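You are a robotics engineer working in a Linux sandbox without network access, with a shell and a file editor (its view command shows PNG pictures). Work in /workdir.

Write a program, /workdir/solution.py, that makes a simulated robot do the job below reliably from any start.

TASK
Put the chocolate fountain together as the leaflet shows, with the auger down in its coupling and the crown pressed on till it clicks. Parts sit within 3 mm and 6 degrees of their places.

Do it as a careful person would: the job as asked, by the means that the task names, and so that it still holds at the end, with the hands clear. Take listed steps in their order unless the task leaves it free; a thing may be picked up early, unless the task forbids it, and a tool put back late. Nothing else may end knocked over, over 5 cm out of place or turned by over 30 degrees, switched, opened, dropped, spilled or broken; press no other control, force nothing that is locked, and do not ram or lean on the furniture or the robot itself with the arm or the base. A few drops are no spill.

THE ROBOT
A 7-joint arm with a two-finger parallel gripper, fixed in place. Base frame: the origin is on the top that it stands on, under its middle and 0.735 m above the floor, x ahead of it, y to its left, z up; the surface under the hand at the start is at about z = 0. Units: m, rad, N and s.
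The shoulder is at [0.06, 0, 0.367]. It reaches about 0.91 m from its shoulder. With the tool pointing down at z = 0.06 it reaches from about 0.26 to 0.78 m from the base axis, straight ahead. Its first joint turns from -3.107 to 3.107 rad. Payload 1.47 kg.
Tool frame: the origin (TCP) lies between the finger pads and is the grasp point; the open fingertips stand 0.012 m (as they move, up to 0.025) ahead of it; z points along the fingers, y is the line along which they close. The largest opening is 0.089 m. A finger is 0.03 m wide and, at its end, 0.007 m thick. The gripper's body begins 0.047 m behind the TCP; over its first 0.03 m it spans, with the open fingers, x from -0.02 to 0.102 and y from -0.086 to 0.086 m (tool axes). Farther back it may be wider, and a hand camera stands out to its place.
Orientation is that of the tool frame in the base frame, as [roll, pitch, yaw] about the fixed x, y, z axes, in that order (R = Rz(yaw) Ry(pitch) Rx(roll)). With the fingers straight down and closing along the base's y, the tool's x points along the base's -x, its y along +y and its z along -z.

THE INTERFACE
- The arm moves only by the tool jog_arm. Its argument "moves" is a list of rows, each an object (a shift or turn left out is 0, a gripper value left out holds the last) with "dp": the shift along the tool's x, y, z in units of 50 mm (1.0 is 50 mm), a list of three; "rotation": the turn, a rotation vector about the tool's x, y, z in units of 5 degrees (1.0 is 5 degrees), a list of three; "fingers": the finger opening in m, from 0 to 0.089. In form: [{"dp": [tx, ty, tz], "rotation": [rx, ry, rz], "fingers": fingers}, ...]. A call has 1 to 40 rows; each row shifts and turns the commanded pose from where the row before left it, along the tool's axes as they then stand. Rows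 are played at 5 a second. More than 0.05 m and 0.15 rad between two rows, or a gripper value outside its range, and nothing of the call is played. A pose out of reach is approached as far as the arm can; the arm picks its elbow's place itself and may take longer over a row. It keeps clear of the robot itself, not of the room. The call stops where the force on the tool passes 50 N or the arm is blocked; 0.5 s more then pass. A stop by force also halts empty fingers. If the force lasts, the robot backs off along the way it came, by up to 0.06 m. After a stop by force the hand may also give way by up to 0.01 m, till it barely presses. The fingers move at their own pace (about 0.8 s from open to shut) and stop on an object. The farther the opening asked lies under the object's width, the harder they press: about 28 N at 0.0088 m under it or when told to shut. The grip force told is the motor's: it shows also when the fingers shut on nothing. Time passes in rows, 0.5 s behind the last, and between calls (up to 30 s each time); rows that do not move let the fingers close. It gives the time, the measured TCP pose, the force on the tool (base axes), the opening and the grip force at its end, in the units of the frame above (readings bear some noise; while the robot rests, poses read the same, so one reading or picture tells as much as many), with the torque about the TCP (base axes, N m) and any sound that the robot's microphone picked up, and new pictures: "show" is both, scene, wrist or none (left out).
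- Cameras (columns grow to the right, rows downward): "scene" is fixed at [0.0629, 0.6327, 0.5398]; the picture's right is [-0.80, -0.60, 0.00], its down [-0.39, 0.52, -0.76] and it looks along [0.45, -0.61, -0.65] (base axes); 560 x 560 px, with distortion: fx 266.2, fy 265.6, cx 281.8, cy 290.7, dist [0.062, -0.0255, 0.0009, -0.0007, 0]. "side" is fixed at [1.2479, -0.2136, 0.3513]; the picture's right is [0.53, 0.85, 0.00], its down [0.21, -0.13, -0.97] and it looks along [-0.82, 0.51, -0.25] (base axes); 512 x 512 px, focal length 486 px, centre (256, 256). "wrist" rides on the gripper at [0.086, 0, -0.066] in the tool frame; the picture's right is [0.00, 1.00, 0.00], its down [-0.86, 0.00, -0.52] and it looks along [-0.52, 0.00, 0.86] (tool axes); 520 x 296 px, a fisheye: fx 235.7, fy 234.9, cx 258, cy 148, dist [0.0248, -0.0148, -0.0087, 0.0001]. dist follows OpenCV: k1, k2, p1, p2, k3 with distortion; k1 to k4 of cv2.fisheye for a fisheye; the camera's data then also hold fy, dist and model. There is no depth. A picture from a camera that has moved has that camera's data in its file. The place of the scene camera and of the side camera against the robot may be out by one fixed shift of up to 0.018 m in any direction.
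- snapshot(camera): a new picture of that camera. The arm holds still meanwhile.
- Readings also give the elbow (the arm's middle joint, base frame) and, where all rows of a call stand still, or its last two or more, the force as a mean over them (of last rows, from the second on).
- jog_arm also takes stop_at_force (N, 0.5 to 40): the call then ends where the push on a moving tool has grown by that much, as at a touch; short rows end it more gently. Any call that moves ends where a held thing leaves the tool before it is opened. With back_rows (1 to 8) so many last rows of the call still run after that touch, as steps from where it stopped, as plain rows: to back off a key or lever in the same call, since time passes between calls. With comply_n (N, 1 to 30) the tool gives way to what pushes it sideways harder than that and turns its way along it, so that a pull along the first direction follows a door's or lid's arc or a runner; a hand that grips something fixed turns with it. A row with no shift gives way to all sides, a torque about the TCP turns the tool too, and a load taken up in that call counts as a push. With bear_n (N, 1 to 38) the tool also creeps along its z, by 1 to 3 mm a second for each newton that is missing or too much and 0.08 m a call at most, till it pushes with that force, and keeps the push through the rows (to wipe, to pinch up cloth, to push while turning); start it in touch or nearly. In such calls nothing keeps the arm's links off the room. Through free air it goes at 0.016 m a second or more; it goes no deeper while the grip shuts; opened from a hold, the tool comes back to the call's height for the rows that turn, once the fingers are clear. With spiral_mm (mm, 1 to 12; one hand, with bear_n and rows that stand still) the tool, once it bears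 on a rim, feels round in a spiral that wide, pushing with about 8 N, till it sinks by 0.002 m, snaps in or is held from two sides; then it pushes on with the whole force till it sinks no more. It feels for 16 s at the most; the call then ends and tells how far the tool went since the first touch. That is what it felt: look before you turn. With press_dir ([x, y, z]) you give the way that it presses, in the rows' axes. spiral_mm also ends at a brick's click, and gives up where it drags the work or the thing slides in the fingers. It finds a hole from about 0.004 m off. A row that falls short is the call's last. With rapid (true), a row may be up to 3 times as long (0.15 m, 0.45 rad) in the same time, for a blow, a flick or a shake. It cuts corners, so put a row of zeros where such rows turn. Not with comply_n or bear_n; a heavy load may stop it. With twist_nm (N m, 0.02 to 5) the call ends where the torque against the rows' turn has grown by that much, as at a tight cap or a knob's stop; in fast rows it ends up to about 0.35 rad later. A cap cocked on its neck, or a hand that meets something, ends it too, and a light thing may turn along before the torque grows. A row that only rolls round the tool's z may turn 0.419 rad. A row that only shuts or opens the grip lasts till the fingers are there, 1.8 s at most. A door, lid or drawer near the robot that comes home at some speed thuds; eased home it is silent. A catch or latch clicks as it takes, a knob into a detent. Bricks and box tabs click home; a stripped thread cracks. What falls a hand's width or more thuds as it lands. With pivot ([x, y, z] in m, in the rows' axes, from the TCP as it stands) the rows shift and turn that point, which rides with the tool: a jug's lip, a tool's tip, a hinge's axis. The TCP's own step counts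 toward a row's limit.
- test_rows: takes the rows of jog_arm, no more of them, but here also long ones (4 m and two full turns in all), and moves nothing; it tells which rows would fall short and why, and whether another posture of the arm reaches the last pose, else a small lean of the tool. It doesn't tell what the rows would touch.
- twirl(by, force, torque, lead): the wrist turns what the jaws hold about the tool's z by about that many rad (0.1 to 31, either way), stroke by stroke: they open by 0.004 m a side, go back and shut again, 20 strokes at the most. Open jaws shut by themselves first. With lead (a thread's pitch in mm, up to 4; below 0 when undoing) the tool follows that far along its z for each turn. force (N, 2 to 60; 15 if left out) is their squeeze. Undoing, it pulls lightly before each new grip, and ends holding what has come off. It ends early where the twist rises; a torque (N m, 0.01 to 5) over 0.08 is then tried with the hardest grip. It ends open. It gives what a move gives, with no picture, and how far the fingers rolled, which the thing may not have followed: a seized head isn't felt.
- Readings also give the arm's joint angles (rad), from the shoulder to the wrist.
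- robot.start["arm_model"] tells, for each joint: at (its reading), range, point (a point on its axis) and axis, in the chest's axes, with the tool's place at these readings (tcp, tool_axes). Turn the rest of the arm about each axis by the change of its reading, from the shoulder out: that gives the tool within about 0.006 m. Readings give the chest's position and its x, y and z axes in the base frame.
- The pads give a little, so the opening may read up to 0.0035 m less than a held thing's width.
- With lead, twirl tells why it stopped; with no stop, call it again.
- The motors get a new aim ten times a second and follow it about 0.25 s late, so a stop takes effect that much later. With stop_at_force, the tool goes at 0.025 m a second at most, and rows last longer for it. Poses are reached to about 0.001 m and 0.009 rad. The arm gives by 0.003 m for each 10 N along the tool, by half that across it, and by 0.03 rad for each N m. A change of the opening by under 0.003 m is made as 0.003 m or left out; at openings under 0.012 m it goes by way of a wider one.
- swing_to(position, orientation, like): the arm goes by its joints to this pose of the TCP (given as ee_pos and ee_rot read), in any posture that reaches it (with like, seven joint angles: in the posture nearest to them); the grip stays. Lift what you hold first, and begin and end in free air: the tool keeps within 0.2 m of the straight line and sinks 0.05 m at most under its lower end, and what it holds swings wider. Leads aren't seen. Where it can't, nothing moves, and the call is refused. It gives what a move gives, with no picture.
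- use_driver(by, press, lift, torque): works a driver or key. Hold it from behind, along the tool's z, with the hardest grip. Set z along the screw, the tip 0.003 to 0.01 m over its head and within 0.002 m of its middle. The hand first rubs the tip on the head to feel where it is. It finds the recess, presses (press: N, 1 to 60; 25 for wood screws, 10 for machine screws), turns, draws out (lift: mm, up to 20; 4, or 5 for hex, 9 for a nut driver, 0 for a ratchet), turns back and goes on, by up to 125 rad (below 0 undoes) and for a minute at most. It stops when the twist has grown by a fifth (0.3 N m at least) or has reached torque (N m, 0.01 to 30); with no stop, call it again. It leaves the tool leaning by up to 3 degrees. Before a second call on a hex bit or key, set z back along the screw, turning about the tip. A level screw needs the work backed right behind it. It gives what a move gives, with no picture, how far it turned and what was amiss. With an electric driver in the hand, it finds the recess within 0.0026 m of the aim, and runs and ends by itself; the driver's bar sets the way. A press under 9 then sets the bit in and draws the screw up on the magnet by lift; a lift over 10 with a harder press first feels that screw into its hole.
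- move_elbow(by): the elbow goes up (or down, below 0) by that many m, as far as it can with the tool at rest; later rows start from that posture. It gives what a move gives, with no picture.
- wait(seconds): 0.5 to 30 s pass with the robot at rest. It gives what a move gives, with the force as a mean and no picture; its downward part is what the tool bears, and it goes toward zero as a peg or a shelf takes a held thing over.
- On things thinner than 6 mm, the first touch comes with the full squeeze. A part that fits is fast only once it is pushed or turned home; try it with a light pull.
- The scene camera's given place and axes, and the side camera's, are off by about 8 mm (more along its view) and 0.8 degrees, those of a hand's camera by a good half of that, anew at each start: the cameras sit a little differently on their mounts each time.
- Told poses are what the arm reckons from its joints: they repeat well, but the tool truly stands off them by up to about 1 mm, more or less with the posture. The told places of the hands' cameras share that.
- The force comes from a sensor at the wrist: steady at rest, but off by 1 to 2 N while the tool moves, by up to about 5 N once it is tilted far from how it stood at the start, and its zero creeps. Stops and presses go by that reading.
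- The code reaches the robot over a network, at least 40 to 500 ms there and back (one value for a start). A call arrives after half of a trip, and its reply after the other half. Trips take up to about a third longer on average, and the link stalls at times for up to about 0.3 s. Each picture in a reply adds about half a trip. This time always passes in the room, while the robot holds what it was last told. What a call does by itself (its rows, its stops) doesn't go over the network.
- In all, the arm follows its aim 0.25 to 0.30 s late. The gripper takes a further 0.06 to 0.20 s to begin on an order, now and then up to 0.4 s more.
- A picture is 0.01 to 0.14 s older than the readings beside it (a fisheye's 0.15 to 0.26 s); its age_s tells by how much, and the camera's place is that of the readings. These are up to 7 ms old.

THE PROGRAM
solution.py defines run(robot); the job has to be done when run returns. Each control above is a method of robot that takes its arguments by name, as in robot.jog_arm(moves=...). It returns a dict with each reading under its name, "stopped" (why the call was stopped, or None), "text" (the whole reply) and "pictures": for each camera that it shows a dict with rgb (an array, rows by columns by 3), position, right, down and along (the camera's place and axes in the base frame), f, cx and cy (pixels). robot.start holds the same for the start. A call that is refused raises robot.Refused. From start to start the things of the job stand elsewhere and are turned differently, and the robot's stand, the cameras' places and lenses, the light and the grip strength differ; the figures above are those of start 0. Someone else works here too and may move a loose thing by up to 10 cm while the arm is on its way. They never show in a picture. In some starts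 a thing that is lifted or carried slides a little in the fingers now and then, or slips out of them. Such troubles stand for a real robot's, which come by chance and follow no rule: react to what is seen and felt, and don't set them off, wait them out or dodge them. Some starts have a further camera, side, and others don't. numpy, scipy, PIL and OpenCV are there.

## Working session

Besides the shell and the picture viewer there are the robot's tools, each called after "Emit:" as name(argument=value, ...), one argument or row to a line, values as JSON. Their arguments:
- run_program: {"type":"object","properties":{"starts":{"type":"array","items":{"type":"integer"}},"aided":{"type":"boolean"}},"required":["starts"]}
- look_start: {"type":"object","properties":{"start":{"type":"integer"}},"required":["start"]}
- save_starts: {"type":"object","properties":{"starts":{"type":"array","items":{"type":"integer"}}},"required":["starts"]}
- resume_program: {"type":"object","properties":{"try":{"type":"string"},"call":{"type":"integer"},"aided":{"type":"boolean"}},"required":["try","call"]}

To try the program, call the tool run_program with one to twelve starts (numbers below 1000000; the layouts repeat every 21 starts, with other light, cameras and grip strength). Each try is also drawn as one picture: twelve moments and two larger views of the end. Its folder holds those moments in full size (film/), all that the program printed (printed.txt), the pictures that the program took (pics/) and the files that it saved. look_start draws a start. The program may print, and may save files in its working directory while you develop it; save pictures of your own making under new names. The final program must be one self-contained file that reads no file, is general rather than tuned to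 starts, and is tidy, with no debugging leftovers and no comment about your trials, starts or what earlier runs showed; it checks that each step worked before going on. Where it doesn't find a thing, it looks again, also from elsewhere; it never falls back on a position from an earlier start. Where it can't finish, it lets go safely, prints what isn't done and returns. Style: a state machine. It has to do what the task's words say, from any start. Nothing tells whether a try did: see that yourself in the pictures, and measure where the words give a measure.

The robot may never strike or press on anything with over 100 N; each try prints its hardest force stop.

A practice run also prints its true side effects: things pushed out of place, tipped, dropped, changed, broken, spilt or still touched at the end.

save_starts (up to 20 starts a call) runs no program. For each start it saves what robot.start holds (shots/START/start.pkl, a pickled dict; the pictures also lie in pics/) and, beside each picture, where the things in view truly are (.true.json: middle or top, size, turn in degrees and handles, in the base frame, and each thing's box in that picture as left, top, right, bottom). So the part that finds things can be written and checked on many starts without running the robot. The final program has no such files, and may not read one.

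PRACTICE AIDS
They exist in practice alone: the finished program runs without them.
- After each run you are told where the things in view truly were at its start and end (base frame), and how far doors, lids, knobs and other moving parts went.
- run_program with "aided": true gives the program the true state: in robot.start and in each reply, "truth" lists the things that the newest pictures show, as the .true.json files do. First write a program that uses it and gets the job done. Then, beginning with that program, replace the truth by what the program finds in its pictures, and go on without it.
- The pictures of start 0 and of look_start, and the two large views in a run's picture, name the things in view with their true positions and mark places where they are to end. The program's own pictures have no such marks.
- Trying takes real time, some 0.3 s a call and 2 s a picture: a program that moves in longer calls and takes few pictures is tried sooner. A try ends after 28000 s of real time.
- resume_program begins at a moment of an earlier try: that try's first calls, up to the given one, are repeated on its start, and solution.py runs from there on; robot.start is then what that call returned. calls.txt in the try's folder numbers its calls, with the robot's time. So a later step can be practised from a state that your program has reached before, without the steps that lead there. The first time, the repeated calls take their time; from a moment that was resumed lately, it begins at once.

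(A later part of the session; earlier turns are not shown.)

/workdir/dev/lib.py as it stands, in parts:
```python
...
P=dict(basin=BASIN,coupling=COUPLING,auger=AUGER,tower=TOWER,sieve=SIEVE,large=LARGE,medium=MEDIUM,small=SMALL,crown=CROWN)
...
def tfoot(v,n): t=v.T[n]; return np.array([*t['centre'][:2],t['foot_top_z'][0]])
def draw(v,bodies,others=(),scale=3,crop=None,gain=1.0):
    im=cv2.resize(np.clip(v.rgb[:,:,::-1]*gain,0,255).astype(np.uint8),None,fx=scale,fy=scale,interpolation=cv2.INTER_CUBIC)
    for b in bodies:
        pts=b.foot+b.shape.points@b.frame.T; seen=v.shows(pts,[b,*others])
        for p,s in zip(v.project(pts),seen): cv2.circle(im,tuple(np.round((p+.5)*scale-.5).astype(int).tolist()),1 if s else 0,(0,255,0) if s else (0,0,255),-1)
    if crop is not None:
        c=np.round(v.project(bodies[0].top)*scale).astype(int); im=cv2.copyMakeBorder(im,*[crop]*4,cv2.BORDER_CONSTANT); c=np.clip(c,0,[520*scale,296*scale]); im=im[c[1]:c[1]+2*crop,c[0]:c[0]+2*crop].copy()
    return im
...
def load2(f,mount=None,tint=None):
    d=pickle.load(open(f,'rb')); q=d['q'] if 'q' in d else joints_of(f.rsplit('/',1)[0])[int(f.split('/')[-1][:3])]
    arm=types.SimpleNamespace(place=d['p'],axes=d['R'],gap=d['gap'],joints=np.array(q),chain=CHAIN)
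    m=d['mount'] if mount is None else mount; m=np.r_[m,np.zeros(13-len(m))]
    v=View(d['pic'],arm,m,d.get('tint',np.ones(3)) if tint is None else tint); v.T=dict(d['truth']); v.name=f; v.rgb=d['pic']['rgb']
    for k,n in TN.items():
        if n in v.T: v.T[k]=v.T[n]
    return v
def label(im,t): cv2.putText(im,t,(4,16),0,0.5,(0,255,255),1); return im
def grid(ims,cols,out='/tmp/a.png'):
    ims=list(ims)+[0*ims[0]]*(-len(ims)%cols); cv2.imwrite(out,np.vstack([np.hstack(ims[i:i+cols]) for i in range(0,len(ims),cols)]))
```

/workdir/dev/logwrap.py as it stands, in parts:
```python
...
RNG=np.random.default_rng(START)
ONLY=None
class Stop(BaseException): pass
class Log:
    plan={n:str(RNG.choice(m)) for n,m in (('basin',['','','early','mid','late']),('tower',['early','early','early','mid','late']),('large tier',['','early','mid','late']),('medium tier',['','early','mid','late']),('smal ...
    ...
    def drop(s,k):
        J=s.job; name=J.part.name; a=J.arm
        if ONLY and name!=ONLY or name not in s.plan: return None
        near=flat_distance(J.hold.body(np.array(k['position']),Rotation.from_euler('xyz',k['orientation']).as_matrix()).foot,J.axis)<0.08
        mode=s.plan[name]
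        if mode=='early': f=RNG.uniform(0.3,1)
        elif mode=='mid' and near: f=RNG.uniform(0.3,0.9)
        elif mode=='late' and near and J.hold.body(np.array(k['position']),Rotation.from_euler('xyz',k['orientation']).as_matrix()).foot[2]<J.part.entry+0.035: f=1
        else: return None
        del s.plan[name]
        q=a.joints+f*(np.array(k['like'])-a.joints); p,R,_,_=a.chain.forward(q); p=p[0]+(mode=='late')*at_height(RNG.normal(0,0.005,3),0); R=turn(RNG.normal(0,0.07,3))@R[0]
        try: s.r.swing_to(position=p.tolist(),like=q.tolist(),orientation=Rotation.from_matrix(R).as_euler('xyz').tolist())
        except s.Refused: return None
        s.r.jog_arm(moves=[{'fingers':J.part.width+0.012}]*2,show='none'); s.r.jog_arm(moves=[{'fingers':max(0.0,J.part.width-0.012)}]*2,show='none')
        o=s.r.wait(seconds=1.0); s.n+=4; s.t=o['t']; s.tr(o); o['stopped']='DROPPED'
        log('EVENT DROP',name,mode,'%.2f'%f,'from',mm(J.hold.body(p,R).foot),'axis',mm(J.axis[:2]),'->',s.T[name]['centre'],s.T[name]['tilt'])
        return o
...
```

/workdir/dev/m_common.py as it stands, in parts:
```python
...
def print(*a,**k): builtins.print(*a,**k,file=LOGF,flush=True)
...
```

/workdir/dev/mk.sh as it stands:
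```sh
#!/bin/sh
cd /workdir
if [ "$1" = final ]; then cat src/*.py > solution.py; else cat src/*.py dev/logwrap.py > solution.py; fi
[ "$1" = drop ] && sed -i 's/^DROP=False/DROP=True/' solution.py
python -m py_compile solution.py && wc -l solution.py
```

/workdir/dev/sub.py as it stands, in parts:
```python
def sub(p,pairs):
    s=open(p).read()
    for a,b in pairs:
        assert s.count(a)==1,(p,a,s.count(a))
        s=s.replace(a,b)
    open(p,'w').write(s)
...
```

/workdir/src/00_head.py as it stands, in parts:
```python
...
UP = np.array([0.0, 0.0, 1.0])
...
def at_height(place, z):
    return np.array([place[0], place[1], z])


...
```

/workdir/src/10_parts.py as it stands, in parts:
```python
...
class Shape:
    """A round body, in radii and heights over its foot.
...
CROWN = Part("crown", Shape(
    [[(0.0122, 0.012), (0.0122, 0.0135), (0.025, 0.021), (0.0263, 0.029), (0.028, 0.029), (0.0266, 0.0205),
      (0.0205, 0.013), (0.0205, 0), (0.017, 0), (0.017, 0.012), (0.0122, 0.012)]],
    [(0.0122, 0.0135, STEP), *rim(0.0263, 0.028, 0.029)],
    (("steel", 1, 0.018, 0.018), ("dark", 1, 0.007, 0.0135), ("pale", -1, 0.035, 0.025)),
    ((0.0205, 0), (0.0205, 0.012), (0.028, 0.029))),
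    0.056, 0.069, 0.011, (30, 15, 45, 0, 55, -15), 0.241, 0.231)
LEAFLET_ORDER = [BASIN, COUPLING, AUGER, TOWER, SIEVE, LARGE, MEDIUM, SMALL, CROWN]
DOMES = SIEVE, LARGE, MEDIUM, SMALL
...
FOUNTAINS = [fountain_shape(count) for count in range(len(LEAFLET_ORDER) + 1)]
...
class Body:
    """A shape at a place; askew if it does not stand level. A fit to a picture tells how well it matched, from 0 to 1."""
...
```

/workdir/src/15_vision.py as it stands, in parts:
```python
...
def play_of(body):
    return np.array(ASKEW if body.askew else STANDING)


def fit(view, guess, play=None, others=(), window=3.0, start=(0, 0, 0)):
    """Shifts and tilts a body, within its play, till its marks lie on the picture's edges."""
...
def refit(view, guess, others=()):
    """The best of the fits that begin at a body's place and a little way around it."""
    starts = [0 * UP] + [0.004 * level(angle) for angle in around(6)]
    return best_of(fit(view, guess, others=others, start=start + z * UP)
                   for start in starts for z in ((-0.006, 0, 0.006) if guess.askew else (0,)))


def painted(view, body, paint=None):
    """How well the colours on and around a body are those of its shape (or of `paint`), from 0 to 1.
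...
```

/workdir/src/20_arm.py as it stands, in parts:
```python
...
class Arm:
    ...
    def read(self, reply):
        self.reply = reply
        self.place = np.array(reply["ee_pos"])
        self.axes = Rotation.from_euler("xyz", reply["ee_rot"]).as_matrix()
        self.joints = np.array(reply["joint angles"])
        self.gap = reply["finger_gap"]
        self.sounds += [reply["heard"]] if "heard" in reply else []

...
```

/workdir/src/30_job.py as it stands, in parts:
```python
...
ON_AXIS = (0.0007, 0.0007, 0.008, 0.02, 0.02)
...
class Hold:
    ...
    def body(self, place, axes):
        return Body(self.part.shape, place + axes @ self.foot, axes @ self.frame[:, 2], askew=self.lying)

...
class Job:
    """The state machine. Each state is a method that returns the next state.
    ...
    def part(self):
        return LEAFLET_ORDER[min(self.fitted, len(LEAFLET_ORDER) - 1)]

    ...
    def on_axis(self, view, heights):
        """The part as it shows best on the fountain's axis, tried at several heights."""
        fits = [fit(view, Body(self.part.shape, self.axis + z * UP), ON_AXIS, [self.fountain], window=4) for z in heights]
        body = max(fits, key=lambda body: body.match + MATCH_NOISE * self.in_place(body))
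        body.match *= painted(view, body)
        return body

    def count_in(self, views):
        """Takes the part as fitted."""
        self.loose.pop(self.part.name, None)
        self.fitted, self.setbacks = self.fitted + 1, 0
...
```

```bash
cd /workdir && cat > dev/c1.py <<'E'
exec(open('/workdir/dev/lib.py').read())
ims=[]
J=Job.__new__(Job); J.fitted=8
for n in ('720','724','739','745','730','751'):
    v=load2(glob.glob(f'runs/023_start75/{n}_*.pkl')[0]); J.axis=at_height(tfoot(v,'base'),0)
    if n in('730','751'): b=refit(v,Body(CROWN.shape,J.axis+CROWN.seat*UP))
    else: b=J.on_axis(v,np.arange(CROWN.seat,CROWN.entry+0.012,0.006))
    print(n,b.match,(b.foot-J.axis)*1000,np.degrees(b.tilt))
    ims.append(label(draw(v,[b],crop=220),f'{n} {b.match:.2f}'))
grid(ims,3)
E
OMP_NUM_THREADS=1 python dev/c1.py
```

```text
720 0.46645467966829174 [  0.04   0.   228.59] 0.10732521167938969
724 0.4480711677230604 [  0.59   0.67 226.78] 0.41176915422578025
739 0.23597994425506652 [  0.32   0.09 234.78] 0.20983382961381322
745 0.45507860090032004 [  0.64  -0.11 228.59] 0.2851833971952156
730 0.4690594591453439 [ -2.02  -1.06 231.  ] 1.6385580009290123e-09
751 0.441907020525306 [ -1.04   3.16 231.  ] 1.5950715083858845e-09
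```

View /tmp/a.png

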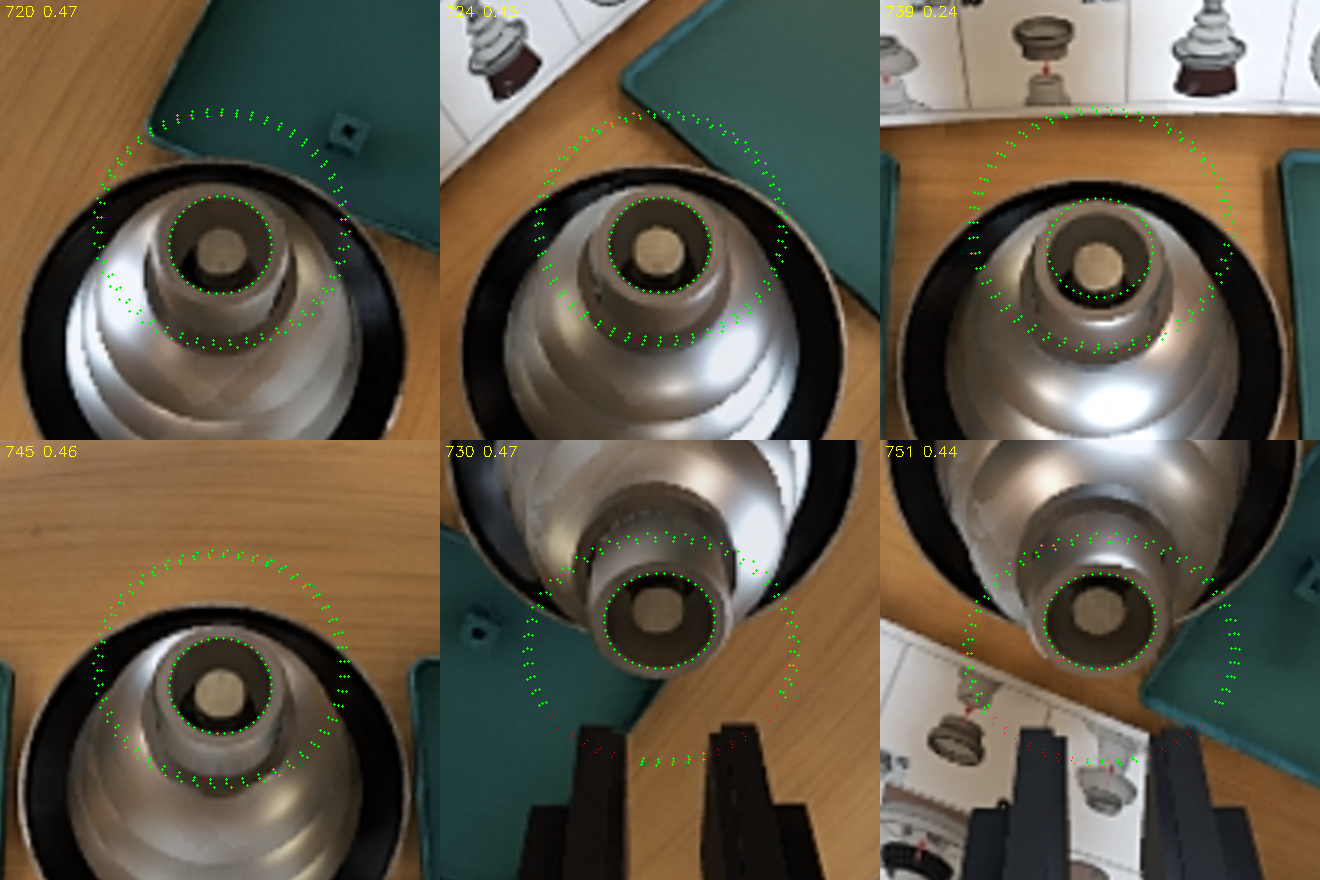

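```bash
cd /workdir && cat > dev/c2.py <<'E'
exec(open('/workdir/dev/lib.py').read())
J=Job.__new__(Job)
def outer(s): return Shape(s.outlines,[r for r in s.rings if r[0]>0.9*max(q[0] for q in s.rings)],s.paint)
def ev(f,k,heights=None):
    v=load2(f); part=P[k]; J.fitted=LEAFLET_ORDER.index(part); J.axis=at_height(tfoot(v,'base'),0)
    J.axis=at_height(refit(v,Body(FOUNTAINS[J.fitted],J.axis)).foot,0) if 'review' in f else at_height(refit(v,Body(FOUNTAINS[J.fitted+1],J.axis)).foot,0)
    b=J.on_axis(v,[part.seat,part.seat+0.012]); o=fit(v,replace(b,shape=outer(part.shape)),np.array(ON_AXIS)/8,[J.fountain],window=1.5)
    return b.match,o.match
for k in P:
    r=np.array([ev(f,k) for f in sorted(glob.glob(f'runs/023_*/*_inspect_{k}.pkl'))]); print(k,np.sort(r[:,0]),np.sort(r[:,1]))
for f in sorted(glob.glob('runs/02[0-3]_*/*_review_*.pkl')):
    k=f.split('_')[-1][:-4]; v=load2(f)
    if k in v.T: print(f,np.round(ev(f,k),2),np.round((tfoot(v,k)-at_height(tfoot(v,'base'),0))*1000),v.T[k]['tilt'])
E
OMP_NUM_THREADS=1 python dev/c2.py
```

```text
basin [0.5  0.59 0.61 0.61 0.61 0.62 0.62 0.64 0.64 0.66 0.68 0.71] [0.5  0.62 0.72 0.77 0.79 0.81 0.81 0.82 0.82 0.82 0.84 0.88]
coupling [0.73 0.76 0.77 0.77 0.79 0.79 0.81 0.82 0.82 0.83 0.86 0.86] [0.74 0.76 0.77 0.78 0.79 0.8  0.81 0.82 0.83 0.84 0.85 0.87]
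auger [0.61 0.61 0.63 0.64 0.66 0.68 0.69 0.7  0.71 0.71 0.72 0.76] [0.6  0.62 0.64 0.65 0.66 0.68 0.7  0.7  0.71 0.72 0.72 0.75]
tower [0.43 0.46 0.55 0.56 0.6  0.6  0.61 0.62 0.65 0.65 0.67 0.75] [0.25 0.3  0.32 0.36 0.39 0.41 0.42 0.44 0.45 0.49 0.6  0.64]
sieve [0.43 0.45 0.48 0.55 0.55 0.56 0.57 0.58 0.61 0.62 0.63 0.65] [0.73 0.76 0.79 0.81 0.82 0.82 0.83 0.84 0.84 0.85 0.87 0.88]
large [0.62 0.66 0.7  0.73 0.75 0.75 0.75 0.76 0.76 0.77 0.77 0.79] [0.84 0.87 0.88 0.89 0.9  0.9  0.9  0.9  0.92 0.93 0.94 0.94]
medium [0.54 0.59 0.61 0.62 0.64 0.65 0.66 0.67 0.69 0.7  0.77 0.8 ] [0.62 0.64 0.64 0.65 0.65 0.66 0.68 0.71 0.72 0.74 0.75 0.78]
small [0.52 0.53 0.57 0.58 0.58 0.6  0.62 0.63 0.64 0.65 0.67 0.72] [0.32 0.38 0.39 0.41 0.54 0.65 0.65 0.67 0.68 0.7  0.7  0.72]
crown [0.49 0.5  0.55 0.57 0.63 0.65 0.65 0.66 0.66 0.68 0.68] [0.22 0.26 0.38 0.39 0.47 0.49 0.49 0.5  0.51 0.52 0.57]
runs/020_start50/057_review_basin.pkl [0.   0.02] [-74. 121. -11.] 14
runs/020_start50/061_review_basin.pkl [0.   0.01] [-74. 121. -11.] 14
runs/020_start50/186_review_tower.pkl [0.24 0.29] [190.  -6.  -6.] 90
runs/020_start50/190_review_tower.pkl [0.23 0.31] [190.  -6.  -6.] 90
runs/020_start50/193_review_tower.pkl [0.22 0.16] [190.  -6.  -6.] 90
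runs/020_start50/197_review_tower.pkl [0.28 0.27] [190.  -6.  -6.] 90
runs/020_start51/144_review_tower.pkl [0.22 0.21] [-153.   29.  -18.] 94
runs/020_start51/148_review_tower.pkl [0.15 0.16] [-153.   29.  -18.] 94
runs/020_start51/151_review_tower.pkl [0.07 0.11] [-153.   29.  -18.] 94
runs/020_start51/156_review_tower.pkl [0.1  0.18] [-153.   29.  -18.] 94
runs/020_start51/228_review_tower.pkl [0.25 0.27] [-153.   29.  -18.] 94
runs/020_start51/232_review_tower.pkl [0.27 0.32] [-153.   29.  -18.] 94
runs/020_start51/235_review_tower.pkl [0.22 0.16] [-153.   29.  -18.] 94
runs/020_start51/239_review_tower.pkl [0.25 0.21] [-153.   29.  -18.] 94
runs/020_start51/295_review_tower.pkl [0.22 0.29] [-153.   29.  -18.] 94
runs/020_start51/299_review_tower.pkl [0.23 0.26] [-153.   29.  -18.] 94
runs/020_start51/303_review_tower.pkl [0.05 0.08] [-153.   29.  -18.] 94
runs/020_start51/308_review_tower.pkl [0. 0.] [-153.   29.  -18.] 94
runs/020_start51/376_review_tower.pkl [0.23 0.26] [-153.   29.  -18.] 94
runs/020_start51/380_review_tower.pkl [0.26 0.27] [-153.   29.  -18.] 94
runs/020_start51/383_review_tower.pkl [0.08 0.2 ] [-153.   29.  -18.] 94
runs/020_start51/387_review_tower.pkl [0.04 0.14] [-153.   29.  -18.] 94
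runs/020_start51/445_review_tower.pkl [0.24 0.28] [-153.   29.  -18.] 94
runs/020_start51/449_review_tower.pkl [0.21 0.2 ] [-153.   29.  -18.] 94
runs/020_start51/452_review_tower.pkl [0.18 0.18] [-153.   29.  -18.] 94
runs/020_start51/458_review_tower.pkl [0.21 0.21] [-153.   29.  -18.] 94
runs/020_start51/521_review_tower.pkl [0.23 0.23] [-153.   29.  -18.] 94
runs/020_start51/525_review_tower.pkl [0.24 0.26] [-153.   29.  -18.] 94
runs/020_start51/528_review_tower.pkl [0.32 0.35] [-153.   29.  -18.] 94
runs/020_start51/534_review_tower.pkl [0.11 0.24] [-153.   29.  -18.] 94
runs/020_start51/596_review_tower.pkl [0.24 0.26] [-153.   29.  -18.] 94
runs/020_start51/600_review_tower.pkl [0.24 0.22] [-153.   29.  -18.] 94
runs/020_start51/603_review_tower.pkl [0.21 0.17] [-153.   29.  -18.] 94
runs/020_start51/607_review_tower.pkl [0.23 0.23] [-153.   29.  -18.] 94
runs/020_start51/664_review_tower.pkl [0.23 0.23] [-153.   29.  -18.] 94
runs/020_start51/668_review_tower.pkl [0.25 0.32] [-153.   29.  -18.] 94
runs/020_start51/671_review_tower.pkl [0.25 0.27] [-153.   29.  -18.] 94
runs/020_start51/677_review_tower.pkl [0.2 0.2] [-153.   29.  -18.] 94
runs/020_start52/056_review_basin.pkl [0.   0.04] [-58. 115. -14.] 23
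runs/020_start52/060_review_basin.pkl [0.   0.08] [-58. 115. -14.] 23
runs/020_start52/190_review_tower.pkl [0.15 0.13] [40. 67. 79.] 68
runs/020_start52/194_review_tower.pkl [0.24 0.26] [40. 67. 79.] 68
runs/020_start52/197_review_tower.pkl [0.26 0.28] [40. 67. 79.] 68
runs/020_start52/203_review_tower.pkl [0.25 0.23] [40. 67. 79.] 68
runs/020_start52/266_review_tower.pkl [0.14 0.12] [40. 67. 79.] 68
runs/020_start52/270_review_tower.pkl [0.22 0.25] [40. 67. 79.] 68
runs/020_start52/273_review_tower.pkl [0.12 0.12] [40. 67. 79.] 68
runs/020_start52/279_review_tower.pkl [0.   0.09] [40. 67. 79.] 68
runs/020_start52/285_review_tower.pkl [0.18 0.16] [40. 67. 79.] 68
runs/020_start52/289_review_tower.pkl [0.19 0.27] [40. 67. 79.] 68
runs/020_start52/292_review_tower.pkl [0.1  0.12] [40. 67. 79.] 68
runs/020_start52/298_review_tower.pkl [0.   0.14] [40. 67. 79.] 68
runs/020_start52/304_review_tower.pkl [0.2  0.24] [40. 67. 79.] 68
runs/020_start52/308_review_tower.pkl [0.24 0.23] [40. 67. 79.] 68
runs/020_start52/311_review_tower.pkl [0.15 0.14] [40. 67. 79.] 68
runs/020_start52/315_review_tower.pkl [0.3  0.28] [40. 67. 79.] 68
runs/020_start52/378_review_tower.pkl [0.24 0.32] [-14.  45.  79.] 76
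runs/020_start52/382_review_tower.pkl [0.26 0.25] [-14.  45.  79.] 76
runs/020_start52/385_review_tower.pkl [0.2  0.26] [-14.  45.  79.] 76
runs/020_start52/390_review_tower.pkl [0. 0.] [-14.  45.  79.] 76
runs/020_start52/396_review_tower.pkl [0.35 0.34] [-14.  45.  79.] 76
runs/020_start52/400_review_tower.pkl [0.34 0.35] [-14.  45.  79.] 76
runs/020_start52/403_review_tower.pkl [0.19 0.22] [-14.  45.  79.] 76
runs/020_start52/408_review_tower.pkl [0. 0.] [-14.  45.  79.] 76
runs/020_start52/414_review_tower.pkl [0.34 0.36] [-14.  45.  79.] 76
runs/020_start52/418_review_tower.pkl [0.24 0.22] [-14.  45.  79.] 76
runs/020_start52/422_review_tower.pkl [0.19 0.18] [-14.  45.  79.] 76
runs/020_start52/429_review_tower.pkl [0. 0.] [-14.  45.  79.] 76
runs/020_start53/054_review_basin.pkl [0.   0.02] [ -9.  99. -17.] 40
runs/020_start53/058_review_basin.pkl [0.  0.1] [ 19. 128. -27.] 29
runs/020_start54/146_review_tower.pkl [0.28 0.35] [ -4. -51.  69.] 74
runs/020_start54/150_review_tower.pkl [0.25 0.32] [ -4. -51.  69.] 74
runs/020_start54/153_review_tower.pkl [0. 0.] [ -4. -51.  69.] 74
runs/020_start54/158_review_tower.pkl [0.27 0.31] [ -4. -51.  69.] 74
runs/020_start54/165_review_tower.pkl [0.29 0.31] [ -4. -51.  69.] 74
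runs/020_start54/169_review_tower.pkl [0.3  0.33] [ -4. -51.  69.] 74
runs/020_start54/172_review_tower.pkl [0. 0.] [ -4. -51.  69.] 74
runs/020_start54/177_review_tower.pkl [0.24 0.27] [ -4. -51.  69.] 74
runs/020_start54/183_review_tower.pkl [0.33 0.32] [ -4. -51.  69.] 74
runs/020_start54/187_review_tower.pkl [0.28 0.32] [ -4. -51.  69.] 74
runs/020_start54/190_review_tower.pkl [0. 0.] [ -4. -51.  69.] 74
runs/020_start54/196_review_tower.pkl [0.32 0.31] [ -4. -51.  69.] 74
runs/020_start54/203_review_tower.pkl [0.31 0.34] [ -4. -51.  69.] 74
runs/020_start54/207_review_tower.pkl [0.26 0.34] [ -4. -51.  69.] 74
runs/020_start54/210_review_tower.pkl [0. 0.] [ -4. -51.  69.] 74
runs/020_start54/216_review_tower.pkl [0.36 0.3 ] [ -4. -51.  69.] 74
runs/020_start54/223_review_tower.pkl [0.36 0.33] [ -4. -51.  69.] 74
runs/020_start54/227_review_tower.pkl [0.24 0.29] [ -4. -51.  69.] 74
runs/020_start54/230_review_tower.pkl [0. 0.] [ -4. -51.  69.] 74
runs/020_start54/235_review_tower.pkl [0.27 0.27] [ -4. -51.  69.] 74
runs/020_start54/242_review_tower.pkl [0.31 0.37] [ -4. -51.  69.] 74
runs/020_start54/246_review_tower.pkl [0.28 0.35] [ -4. -51.  69.] 74
runs/020_start54/249_review_tower.pkl [0. 0.] [ -4. -51.  69.] 74
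runs/020_start54/254_review_tower.pkl [0.25 0.27] [ -4. -51.  69.] 74
runs/020_start54/261_review_tower.pkl [0.27 0.31] [ -4. -51.  69.] 74
runs/020_start54/265_review_tower.pkl [0.29 0.31] [ -4. -51.  69.] 74
runs/020_start54/268_review_tower.pkl [0. 0.] [ -4. -51.  69.] 74
runs/020_start54/273_review_tower.pkl [0.24 0.27] [ -4. -51.  69.] 74
runs/020_start54/280_review_tower.pkl [0.32 0.37] [ -4. -51.  69.] 74
runs/020_start54/284_review_tower.pkl [0.24 0.31] [ -4. -51.  69.] 74
runs/020_start54/287_review_tower.pkl [0. 0.] [ -4. -51.  69.] 74
runs/020_start54/293_review_tower.pkl [0.25 0.2 ] [ -4. -51.  69.] 74
runs/020_start54/300_review_tower.pkl [0.29 0.27] [ -4. -51.  69.] 74
runs/020_start54/304_review_tower.pkl [0.27 0.31] [ -4. -51.  69.] 74
runs/020_start54/307_review_tower.pkl [0. 0.] [ -4. -51.  69.] 74
runs/020_start54/313_review_tower.pkl [0.28 0.26] [ -4. -51.  69.] 74
runs/020_start55/059_review_basin.pkl [0.   0.09] [ -54. -116.  -16.] 25
runs/020_start55/063_review_basin.pkl [0.   0.12] [ -54. -116.  -16.] 25
runs/020_start55/201_review_tower.pkl [0.24 0.32] [314. -76. -14.] 94
runs/020_start55/205_review_tower.pkl [0.25 0.31] [314. -76. -14.] 94
runs/020_start55/208_review_tower.pkl [0.2  0.21] [314. -76. -14.] 94
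runs/020_start55/214_review_tower.pkl [0.3  0.27] [314. -76. -14.] 94
runs/021_start56/139_review_tower.pkl [0.21 0.19] [14. 18. 75.] 26
runs/021_start56/142_review_tower.pkl [0.38 0.37] [14. 18. 75.] 26
runs/021_start56/145_review_tower.pkl [0.2 0.2] [14. 18. 75.] 26
runs/021_start56/149_review_tower.pkl [0.26 0.3 ] [14. 18. 75.] 26
runs/021_start56/216_review_tower.pkl [0.33 0.25] [14. 18. 75.] 26
runs/021_start56/220_review_tower.pkl [0.32 0.35] [14. 18. 75.] 26
runs/021_start56/223_review_tower.pkl [0.27 0.16] [14. 18. 75.] 26
runs/021_start56/227_review_tower.pkl [0.27 0.23] [14. 18. 75.] 26
runs/021_start56/288_review_tower.pkl [0.33 0.33] [14. 18. 75.] 26
runs/021_start56/292_review_tower.pkl [0.25 0.29] [14. 18. 75.] 26
runs/021_start56/295_review_tower.pkl [0.31 0.31] [14. 18. 75.] 26
runs/021_start56/300_review_tower.pkl [0.26 0.26] [14. 18. 75.] 26
runs/021_start57/173_review_tower.pkl [0.33 0.32] [  -6. -120.  -17.] 94
runs/021_start57/177_review_tower.pkl [0.13 0.12] [  -6. -120.  -17.] 94
runs/021_start57/180_review_tower.pkl [0.09 0.08] [  -6. -120.  -17.] 94
runs/021_start57/186_review_tower.pkl [0.3  0.29] [  -6. -120.  -17.] 94
runs/021_start58/151_review_tower.pkl [0.28 0.29] [  4. 225. -10.] 87
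runs/021_start58/155_review_tower.pkl [0.28 0.33] [  4. 225. -10.] 87
runs/021_start58/158_review_tower.pkl [0.21 0.25] [  4. 225. -10.] 87
runs/021_start58/164_review_tower.pkl [0.11 0.31] [  4. 225. -10.] 87
runs/021_start59/145_review_tower.pkl [0.31 0.28] [-185.  116.  -10.] 97
runs/021_start59/149_review_tower.pkl [0.27 0.26] [-185.  116.  -10.] 97
runs/021_start59/152_review_tower.pkl [0.21 0.25] [-185.  116.  -10.] 97
runs/021_start59/156_review_tower.pkl [0.28 0.32] [-185.  116.  -10.] 97
runs/021_start60/160_review_tower.pkl [0.29 0.31] [ 50. 171. -14.] 94
runs/021_start60/164_review_tower.pkl [0.21 0.21] [ 50. 171. -14.] 94
runs/021_start60/167_review_tower.pkl [0.28 0.31] [ 50. 171. -14.] 94
runs/021_start60/171_review_tower.pkl [0.18 0.19] [ 50. 171. -14.] 94
runs/021_start61/144_review_tower.pkl [0.25 0.3 ] [ -9. 171.  -6.] 87
runs/021_start61/148_review_tower.pkl [0.33 0.32] [ -9. 171.  -6.] 87
runs/021_start61/151_review_tower.pkl [0.27 0.36] [ -9. 171.  -6.] 87
runs/021_start61/155_review_tower.pkl [0.21 0.2 ] [ -9. 171.  -6.] 87
runs/022_start62/379_review_small.pkl [0.36 0.34] [-137.  108.  -16.] 124
runs/022_start62/385_review_small.pkl [0.37 0.32] [-137.  108.  -16.] 124
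runs/022_start62/388_review_small.pkl [0.31 0.23] [-137.  108.  -16.] 124
runs/022_start62/393_review_small.pkl [0.32 0.27] [-137.  108.  -16.] 124
runs/022_start63/218_review_large.pkl [0.29 0.16] [ -1.   6. 157.] 61
runs/022_start63/224_review_large.pkl [0.33 0.27] [ -1.   6. 151.] 61
runs/022_start63/227_review_large.pkl [0.38 0.24] [ -1.   6. 151.] 61
runs/022_start63/233_review_large.pkl [0.37 0.25] [ -1.   6. 151.] 61
runs/022_start63/318_review_medium.pkl [0.39 0.36] [141.  35.   1.] 7
runs/022_start63/324_review_medium.pkl [0.37 0.37] [141.  35.   1.] 7
runs/022_start63/327_review_medium.pkl [0.24 0.23] [141.  35.   1.] 7
runs/022_start63/332_review_medium.pkl [0.33 0.23] [141.  35.   1.] 7
runs/022_start63/400_review_small.pkl [0.38 0.39] [-77. 137.   0.] 0
runs/022_start63/406_review_small.pkl [0.37 0.31] [-77. 137.   0.] 0
runs/022_start63/409_review_small.pkl [0.34 0.27] [-77. 137.   0.] 0
runs/022_start63/415_review_small.pkl [0.28 0.24] [-77. 137.   0.] 0
runs/022_start64/217_review_large.pkl [0.71 0.92] [  0.   0. 112.] 0
runs/022_start64/223_review_large.pkl [0.71 0.93] [  0.   0. 112.] 0
runs/022_start65/281_review_medium.pkl [0.36 0.36] [330. 209.   0.] 180
runs/022_start65/287_review_medium.pkl [0.31 0.31] [330. 209.   0.] 180
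runs/022_start65/290_review_medium.pkl [0.33 0.33] [330. 209.   0.] 180
runs/022_start65/295_review_medium.pkl [0.26 0.21] [330. 209.   0.] 180
runs/022_start65/351_review_medium.pkl [0.28 0.29] [330. 209.   0.] 180
runs/022_start65/355_review_medium.pkl [0.38 0.3 ] [330. 209.   0.] 180
runs/022_start65/358_review_medium.pkl [0.36 0.28] [330. 209.   0.] 180
runs/022_start65/363_review_medium.pkl [0.33 0.28] [330. 209.   0.] 180
runs/022_start66/207_review_large.pkl [0.32 0.26] [194. -85.   4.] 180
runs/022_start66/211_review_large.pkl [0.3  0.19] [194. -85.   4.] 180
runs/022_start66/214_review_large.pkl [0.38 0.33] [194. -85.   4.] 180
runs/022_start66/219_review_large.pkl [0.36 0.29] [194. -85.   4.] 180
runs/023_start75/720_review_crown.pkl [0.47 0.07] [-330.  -13.   -6.] 71
runs/023_start75/724_review_crown.pkl [0.46 0.06] [-330.  -13.   -6.] 71
runs/023_start75/739_review_crown.pkl [0.46 0.05] [-330.  -13.   -6.] 71
runs/023_start75/745_review_crown.pkl [0.45 0.05] [-330.  -13.   -6.] 71
```

```bash
cd /workdir && cat dev/sub.py && python - <<'E'
exec(open('dev/sub.py').read())
sub('src/30_job.py',[('''        """The part as it shows best on the fountain's axis, tried at several heights."""
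''','''        """The part as it shows best on the fountain's axis, tried at several heights.

        The crown's hole looks just like the tower's, so the crown's rim has to show by itself.
        """
'''),('''        body.match *= painted(view, body)
        return body

    def count_in''','''        body.match *= painted(view, body)
        if self.part is CROWN:
            body.match *= fit(view, replace(body, shape=CROWN_RIM), play_of(body) / 8, window=1.5).match > 0.13
        return body

    def count_in''')])
sub('src/10_parts.py',[('''LEAFLET_ORDER = [''','''CROWN_RIM = replace(CROWN.shape, rings=CROWN.shape.rings[1:])
LEAFLET_ORDER = [''')])
sub('dev/logwrap.py',[("ONLY=None\n","ONLY=None\nSKIP=('basin','tower')\n"),("if ONLY and name!=ONLY or name not in s.plan","if name in SKIP or ONLY and name!=ONLY or name not in s.plan")])
E
OMP_NUM_THREADS=1 python dev/c1.py; dev/mk.sh drop
```

```text
def sub(p,pairs):
    s=open(p).read()
    for a,b in pairs:
        assert s.count(a)==1,(p,a,s.count(a))
        s=s.replace(a,b)
    open(p,'w').write(s)
def between(p,a,b,new):
    s=open(p).read(); i=s.index(a); j=s.index(b,i); open(p,'w').write(s[:i]+new+s[j:])
720 0.0 [  0.04   0.   228.59] 0.10732521167938969
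724 0.0 [  0.59   0.67 226.78] 0.41176915422578025
739 0.0 [  0.32   0.09 234.78] 0.20983382961381322
745 0.0 [  0.64  -0.11 228.59] 0.2851833971952156
730 0.4690594591453439 [ -2.02  -1.06 231.  ] 1.6385580009290123e-09
751 0.441907020525306 [ -1.04   3.16 231.  ] 1.5950715083858845e-09
1833 solution.py
```

Emit:
run_program(
  starts=[62,63,64,66,67],
  aided=true,
)

```text
start 62: the program ran to its end; ended at 794 s after 504 calls; force stops 0; side effects: fountain crown is still touched; picture: runs/025_start62/film.png
truly, at the start (base frame, m): chocolate fountain base middle [0.46, 0.26, 0.05], turned 0.0 degrees; fountain basin middle [0.138, 0.307, 0.023], turned 0.0 degrees; drive coupling middle [0.252, 0.224, 0.017], turned 117.0 degrees; auger middle [0.29, 0.282, 0.071], turned 0.0 degrees; fountain tower middle [0.29, 0.362, 0.084], turned 0.0 degrees; lump sieve middle [0.736, 0.219, 0.017], turned 0.0 degrees; large tier middle [0.655, 0.337, 0.019], turned 0.0 degrees; medium tier middle [0.805, 0.347, 0.019], turned 0.0 degrees; small tier middle [0.63, 0.212, 0.019], turned 0.0 degrees; fountain crown middle [0.838, 0.217, 0.019], turned 0.0 degrees; chocolate fountain leaflet middle [0.411, 0.531, 0.133], turned -1.0 degrees; basin tray middle [0.19, 0.287, 0.008], turned 0.0 degrees
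truly, at the end (base frame, m): chocolate fountain base middle [0.461, 0.26, 0.05], turned -4.0 degrees; fountain basin middle [0.461, 0.26, 0.094], turned -58.0 degrees; drive coupling middle [0.461, 0.26, 0.1], turned 84.0 degrees; auger middle [0.461, 0.259, 0.168], turned -6.0 degrees; fountain tower middle [0.461, 0.26, 0.159], turned -45.0 degrees; lump sieve middle [0.461, 0.259, 0.092], turned 60.0 degrees; large tier middle [0.461, 0.26, 0.128], turned -7.0 degrees; medium tier middle [0.461, 0.26, 0.164], turned 29.0 degrees; small tier middle [0.418, 0.388, 0.015], turned 50.0 degrees; fountain crown middle [0.348, 0.076, 0.046], turned -94.0 degrees; basin tray middle [0.19, 0.287, 0.008], turned 0.0 degrees; tier tray middle [0.73, 0.287, 0.006], turned 0.0 degrees
truly, parts that move: kitchen tap lever turns from 0 (shut) to 40 (open) degrees: -0 at the start, -0 to -0 on the way, -0 at the end; kitchen tap spout turns from 0 (shut) to 60 (open) degrees: 0 at the start, 0 to 0 on the way, 0 at the end
lift, tower: a move was stopped: stopped in row 3: the held thing left the tool; the commanded pose is now the measured one
carry, large tier: a swing was stopped: DROPPED
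carry, medium tier: a swing was stopped: DROPPED
carry, small tier: a swing was stopped: DROPPED
carry, crown: a swing was stopped: DROPPED
put_back, crown: a swing was stopped: the held thing left the tool; the commanded pose is now the measured one
put_back, crown: the arm has no posture for it
put_back, crown: the arm has no posture for it
STOP fitted 8

start 63: the program ran to its end; ended at 641 s after 352 calls; force stops 0; side effects: fountain medium is still touched; picture: runs/025_start63/film.png
truly, at the start (base frame, m): chocolate fountain base middle [0.46, 0.26, 0.05], turned 0.0 degrees; fountain basin middle [0.138, 0.307, 0.023], turned 0.0 degrees; drive coupling middle [0.296, 0.179, 0.017], turned -6.0 degrees; auger middle [0.29, 0.282, 0.071], turned 0.0 degrees; fountain tower middle [0.29, 0.362, 0.084], turned 0.0 degrees; lump sieve middle [0.736, 0.219, 0.017], turned 0.0 degrees; large tier middle [0.655, 0.337, 0.019], turned 0.0 degrees; medium tier middle [0.805, 0.347, 0.019], turned 0.0 degrees; small tier middle [0.63, 0.212, 0.019], turned 0.0 degrees; fountain crown middle [0.838, 0.217, 0.019], turned 0.0 degrees; chocolate fountain leaflet middle [0.46, 0.542, 0.133], turned -4.0 degrees; basin tray middle [0.19, 0.287, 0.008], turned 0.0 degrees; kitchen tap lever middle [0.428, 0.775, 0.247], turned to -0.0 degrees (shut 0.0, open 40.0)
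truly, at the end (base frame, m): chocolate fountain base middle [0.46, 0.26, 0.05], turned 0.0 degrees; fountain basin middle [0.461, 0.26, 0.094], turned -60.0 degrees; drive coupling middle [0.46, 0.26, 0.1], turned 90.0 degrees; auger middle [0.46, 0.26, 0.168], turned -2.0 degrees; fountain tower middle [0.46, 0.26, 0.159], turned -4.0 degrees; lump sieve middle [0.46, 0.26, 0.092], turned 79.0 degrees; large tier middle [0.46, 0.26, 0.127], turned 26.0 degrees; medium tier middle [0.685, 0.299, 0.058], turned -144.0 degrees; small tier middle [0.631, 0.211, 0.019], turned 0.0 degrees; fountain crown middle [0.838, 0.217, 0.019], turned 0.0 degrees; tier tray middle [0.73, 0.287, 0.006], turned 0.0 degrees; chocolate fountain leaflet middle [0.46, 0.542, 0.133], turned -4.0 degrees
truly, parts that move: kitchen tap lever turns from 0 (shut) to 40 (open) degrees: -0 at the start, -0 to -0 on the way, -0 at the end
carry, large tier: a swing was stopped: DROPPED
carry, medium tier: a swing was stopped: DROPPED
put_back, medium tier: the arm has no posture for it
put_back, medium tier: the arm has no posture for it
put_back, medium tier: the arm has no posture for it
STOP fitted 6

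start 64: the program ran to its end; ended at 414 s after 279 calls; force stops 0; side effects: fountain medium is still touched; picture: runs/025_start64/film.png
truly, at the start (base frame, m): chocolate fountain base middle [0.26, -0.41, 0.05], turned -90.0 degrees; fountain basin middle [0.301, -0.069, 0.023], turned -90.0 degrees; drive coupling middle [0.175, -0.16, 0.017], turned -90.0 degrees; auger middle [0.276, -0.221, 0.071], turned -90.0 degrees; fountain tower middle [0.356, -0.221, 0.084], turned -90.0 degrees; lump sieve middle [0.217, -0.686, 0.017], turned -90.0 degrees; large tier middle [0.334, -0.604, 0.019], turned -90.0 degrees; medium tier middle [0.345, -0.754, 0.019], turned -90.0 degrees; small tier middle [0.209, -0.58, 0.019], turned -90.0 degrees; fountain crown middle [0.216, -0.788, 0.019], turned -90.0 degrees; basin tray middle [0.281, -0.121, 0.008], turned -90.0 degrees; kitchen tap lever middle [0.775, -0.377, 0.247], turned to -0.0 degrees (shut 0.0, open 40.0); chocolate fountain leaflet middle [0.536, -0.452, 0.133], turned -89.0 degrees
truly, at the end (base frame, m): chocolate fountain base middle [0.26, -0.41, 0.05], turned -90.0 degrees; fountain basin middle [0.26, -0.409, 0.094], turned -120.0 degrees; drive coupling middle [0.26, -0.41, 0.1], turned 180.0 degrees; auger middle [0.26, -0.41, 0.168], turned -89.0 degrees; fountain tower middle [0.26, -0.409, 0.159], turned -135.0 degrees; lump sieve middle [0.259, -0.409, 0.092], turned -44.0 degrees; large tier middle [0.26, -0.41, 0.127], turned -104.0 degrees; medium tier middle [0.378, -0.56, 0.051], turned -111.0 degrees; small tier middle [0.209, -0.58, 0.019], turned -90.0 degrees; fountain crown middle [0.216, -0.788, 0.019], turned -90.0 degrees; tier tray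 middle [0.285, -0.679, 0.006], turned -90.0 degrees; chocolate fountain leaflet middle [0.536, -0.452, 0.133], turned -89.0 degrees
truly, parts that move: kitchen tap lever turns from 0 (shut) to 40 (open) degrees: -0 at the start, -0 to -0 on the way, -0 at the end; kitchen tap spout turns from 0 (shut) to 60 (open) degrees: 0 at the start, 0 to 0 on the way, 0 at the end
carry, large tier: a swing was stopped: DROPPED
carry, medium tier: a swing was stopped: DROPPED
put_back, medium tier: the arm has no posture for it
put_back, medium tier: the arm has no posture for it
put_back, medium tier: the arm has no posture for it
STOP fitted 6

start 66: the program ran to its end; ended at 429 s after 262 calls; force stops 0; side effects: fountain large is still touched; picture: runs/025_start66/film.png
truly, at the start (base frame, m): chocolate fountain base middle [0.438, -0.071, 0.05], turned -45.0 degrees; fountain basin middle [0.244, 0.19, 0.023], turned -45.0 degrees; drive coupling middle [0.245, 0.013, 0.017], turned 14.0 degrees; auger middle [0.334, 0.065, 0.071], turned -45.0 degrees; fountain tower middle [0.39, 0.122, 0.084], turned -45.0 degrees; lump sieve middle [0.605, -0.295, 0.017], turned -45.0 degrees; large tier middle [0.631, -0.154, 0.019], turned -45.0 degrees; medium tier middle [0.744, -0.253, 0.019], turned -45.0 degrees; small tier middle [0.525, -0.225, 0.019], turned -45.0 degrees; fountain crown middle [0.675, -0.368, 0.019], turned -45.0 degrees; chocolate fountain leaflet middle [0.647, 0.105, 0.133], turned -46.0 degrees; basin tray middle [0.267, 0.139, 0.008], turned -45.0 degrees; kitchen tap lever middle [0.779, 0.316, 0.247], turned to -0.0 degrees (shut 0.0, open 40.0)
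truly, at the end (base frame, m): chocolate fountain base middle [0.438, -0.071, 0.05], turned -45.0 degrees; fountain basin middle [0.438, -0.071, 0.094], turned -135.0 degrees; drive coupling middle [0.438, -0.071, 0.1], turned -44.0 degrees; auger middle [0.438, -0.071, 0.168], turned -42.0 degrees; fountain tower middle [0.438, -0.071, 0.159], turned -76.0 degrees; lump sieve middle [0.438, -0.072, 0.092], turned 8.0 degrees; large tier middle [0.6, -0.236, 0.061], turned -80.0 degrees; medium tier middle [0.744, -0.253, 0.019], turned -45.0 degrees; small tier middle [0.524, -0.225, 0.019], turned -45.0 degrees; fountain crown middle [0.675, -0.368, 0.019], turned -45.0 degrees; tier tray middle [0.648, -0.243, 0.006], turned -45.0 degrees; chocolate fountain leaflet middle [0.647, 0.105, 0.133], turned -46.0 degrees
truly, parts that move: kitchen tap lever turns from 0 (shut) to 40 (open) degrees: -0 at the start, -0 to -0 on the way, -0 at the end; kitchen tap spout turns from 0 (shut) to 60 (open) degrees: 0 at the start, 0 to 0 on the way, 0 at the end
carry, large tier: a swing was stopped: DROPPED
put_back, large tier: the arm has no posture for it
put_back, large tier: the arm has no posture for it
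put_back, large tier: the arm has no posture for it
STOP fitted 5

start 67: the program ran to its end; ended at 896 s after 564 calls; force stops 0; side effects: none; picture: runs/025_start67/film.png
truly, at the start (base frame, m): chocolate fountain base middle [0.46, 0.26, 0.05], turned 0.0 degrees; fountain basin middle [0.138, 0.307, 0.023], turned 0.0 degrees; drive coupling middle [0.285, 0.196, 0.017], turned -95.0 degrees; auger middle [0.29, 0.282, 0.071], turned 0.0 degrees; fountain tower middle [0.29, 0.362, 0.084], turned 0.0 degrees; lump sieve middle [0.736, 0.219, 0.017], turned 0.0 degrees; large tier middle [0.655, 0.337, 0.019], turned 0.0 degrees; medium tier middle [0.805, 0.347, 0.019], turned 0.0 degrees; small tier middle [0.63, 0.212, 0.019], turned 0.0 degrees; fountain crown middle [0.838, 0.217, 0.019], turned 0.0 degrees; basin tray middle [0.19, 0.287, 0.008], turned 0.0 degrees; chocolate fountain leaflet middle [0.449, 0.543, 0.133], turned -5.0 degrees
truly, at the end (base frame, m): chocolate fountain base middle [0.461, 0.261, 0.05], turned -1.0 degrees; fountain basin middle [0.461, 0.261, 0.094], turned -56.0 degrees; drive coupling middle [0.461, 0.261, 0.1], turned -178.0 degrees; auger middle [0.461, 0.26, 0.168], turned 1.0 degrees; fountain tower middle [0.462, 0.261, 0.159], turned -3.0 degrees; lump sieve middle [0.462, 0.261, 0.092], turned 75.0 degrees; large tier middle [0.462, 0.261, 0.128], turned 9.0 degrees; medium tier middle [0.462, 0.261, 0.163], turned 28.0 degrees; small tier middle [0.462, 0.261, 0.199], turned 147.0 degrees; fountain crown middle [0.462, 0.261, 0.244], turned 72.0 degrees; chocolate fountain leaflet middle [0.449, 0.543, 0.133], turned -5.0 degrees; tier tray middle [0.73, 0.288, 0.006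], turned 0.0 degrees; basin tray middle [0.199, 0.297, 0.008], turned 0.0 degrees
truly, parts that move: kitchen tap lever turns from 0 (shut) to 40 (open) degrees: -0 at the start, -0 to -0 on the way, -0 at the end; kitchen tap spout turns from 0 (shut) to 60 (open) degrees: 0 at the start, 0 to 0 on the way, 0 at the end
carry, large tier: a swing was stopped: DROPPED
carry, small tier: a swing was stopped: DROPPED
carry, crown: a swing was stopped: DROPPED
The fountain is together and its crown has clicked.
```

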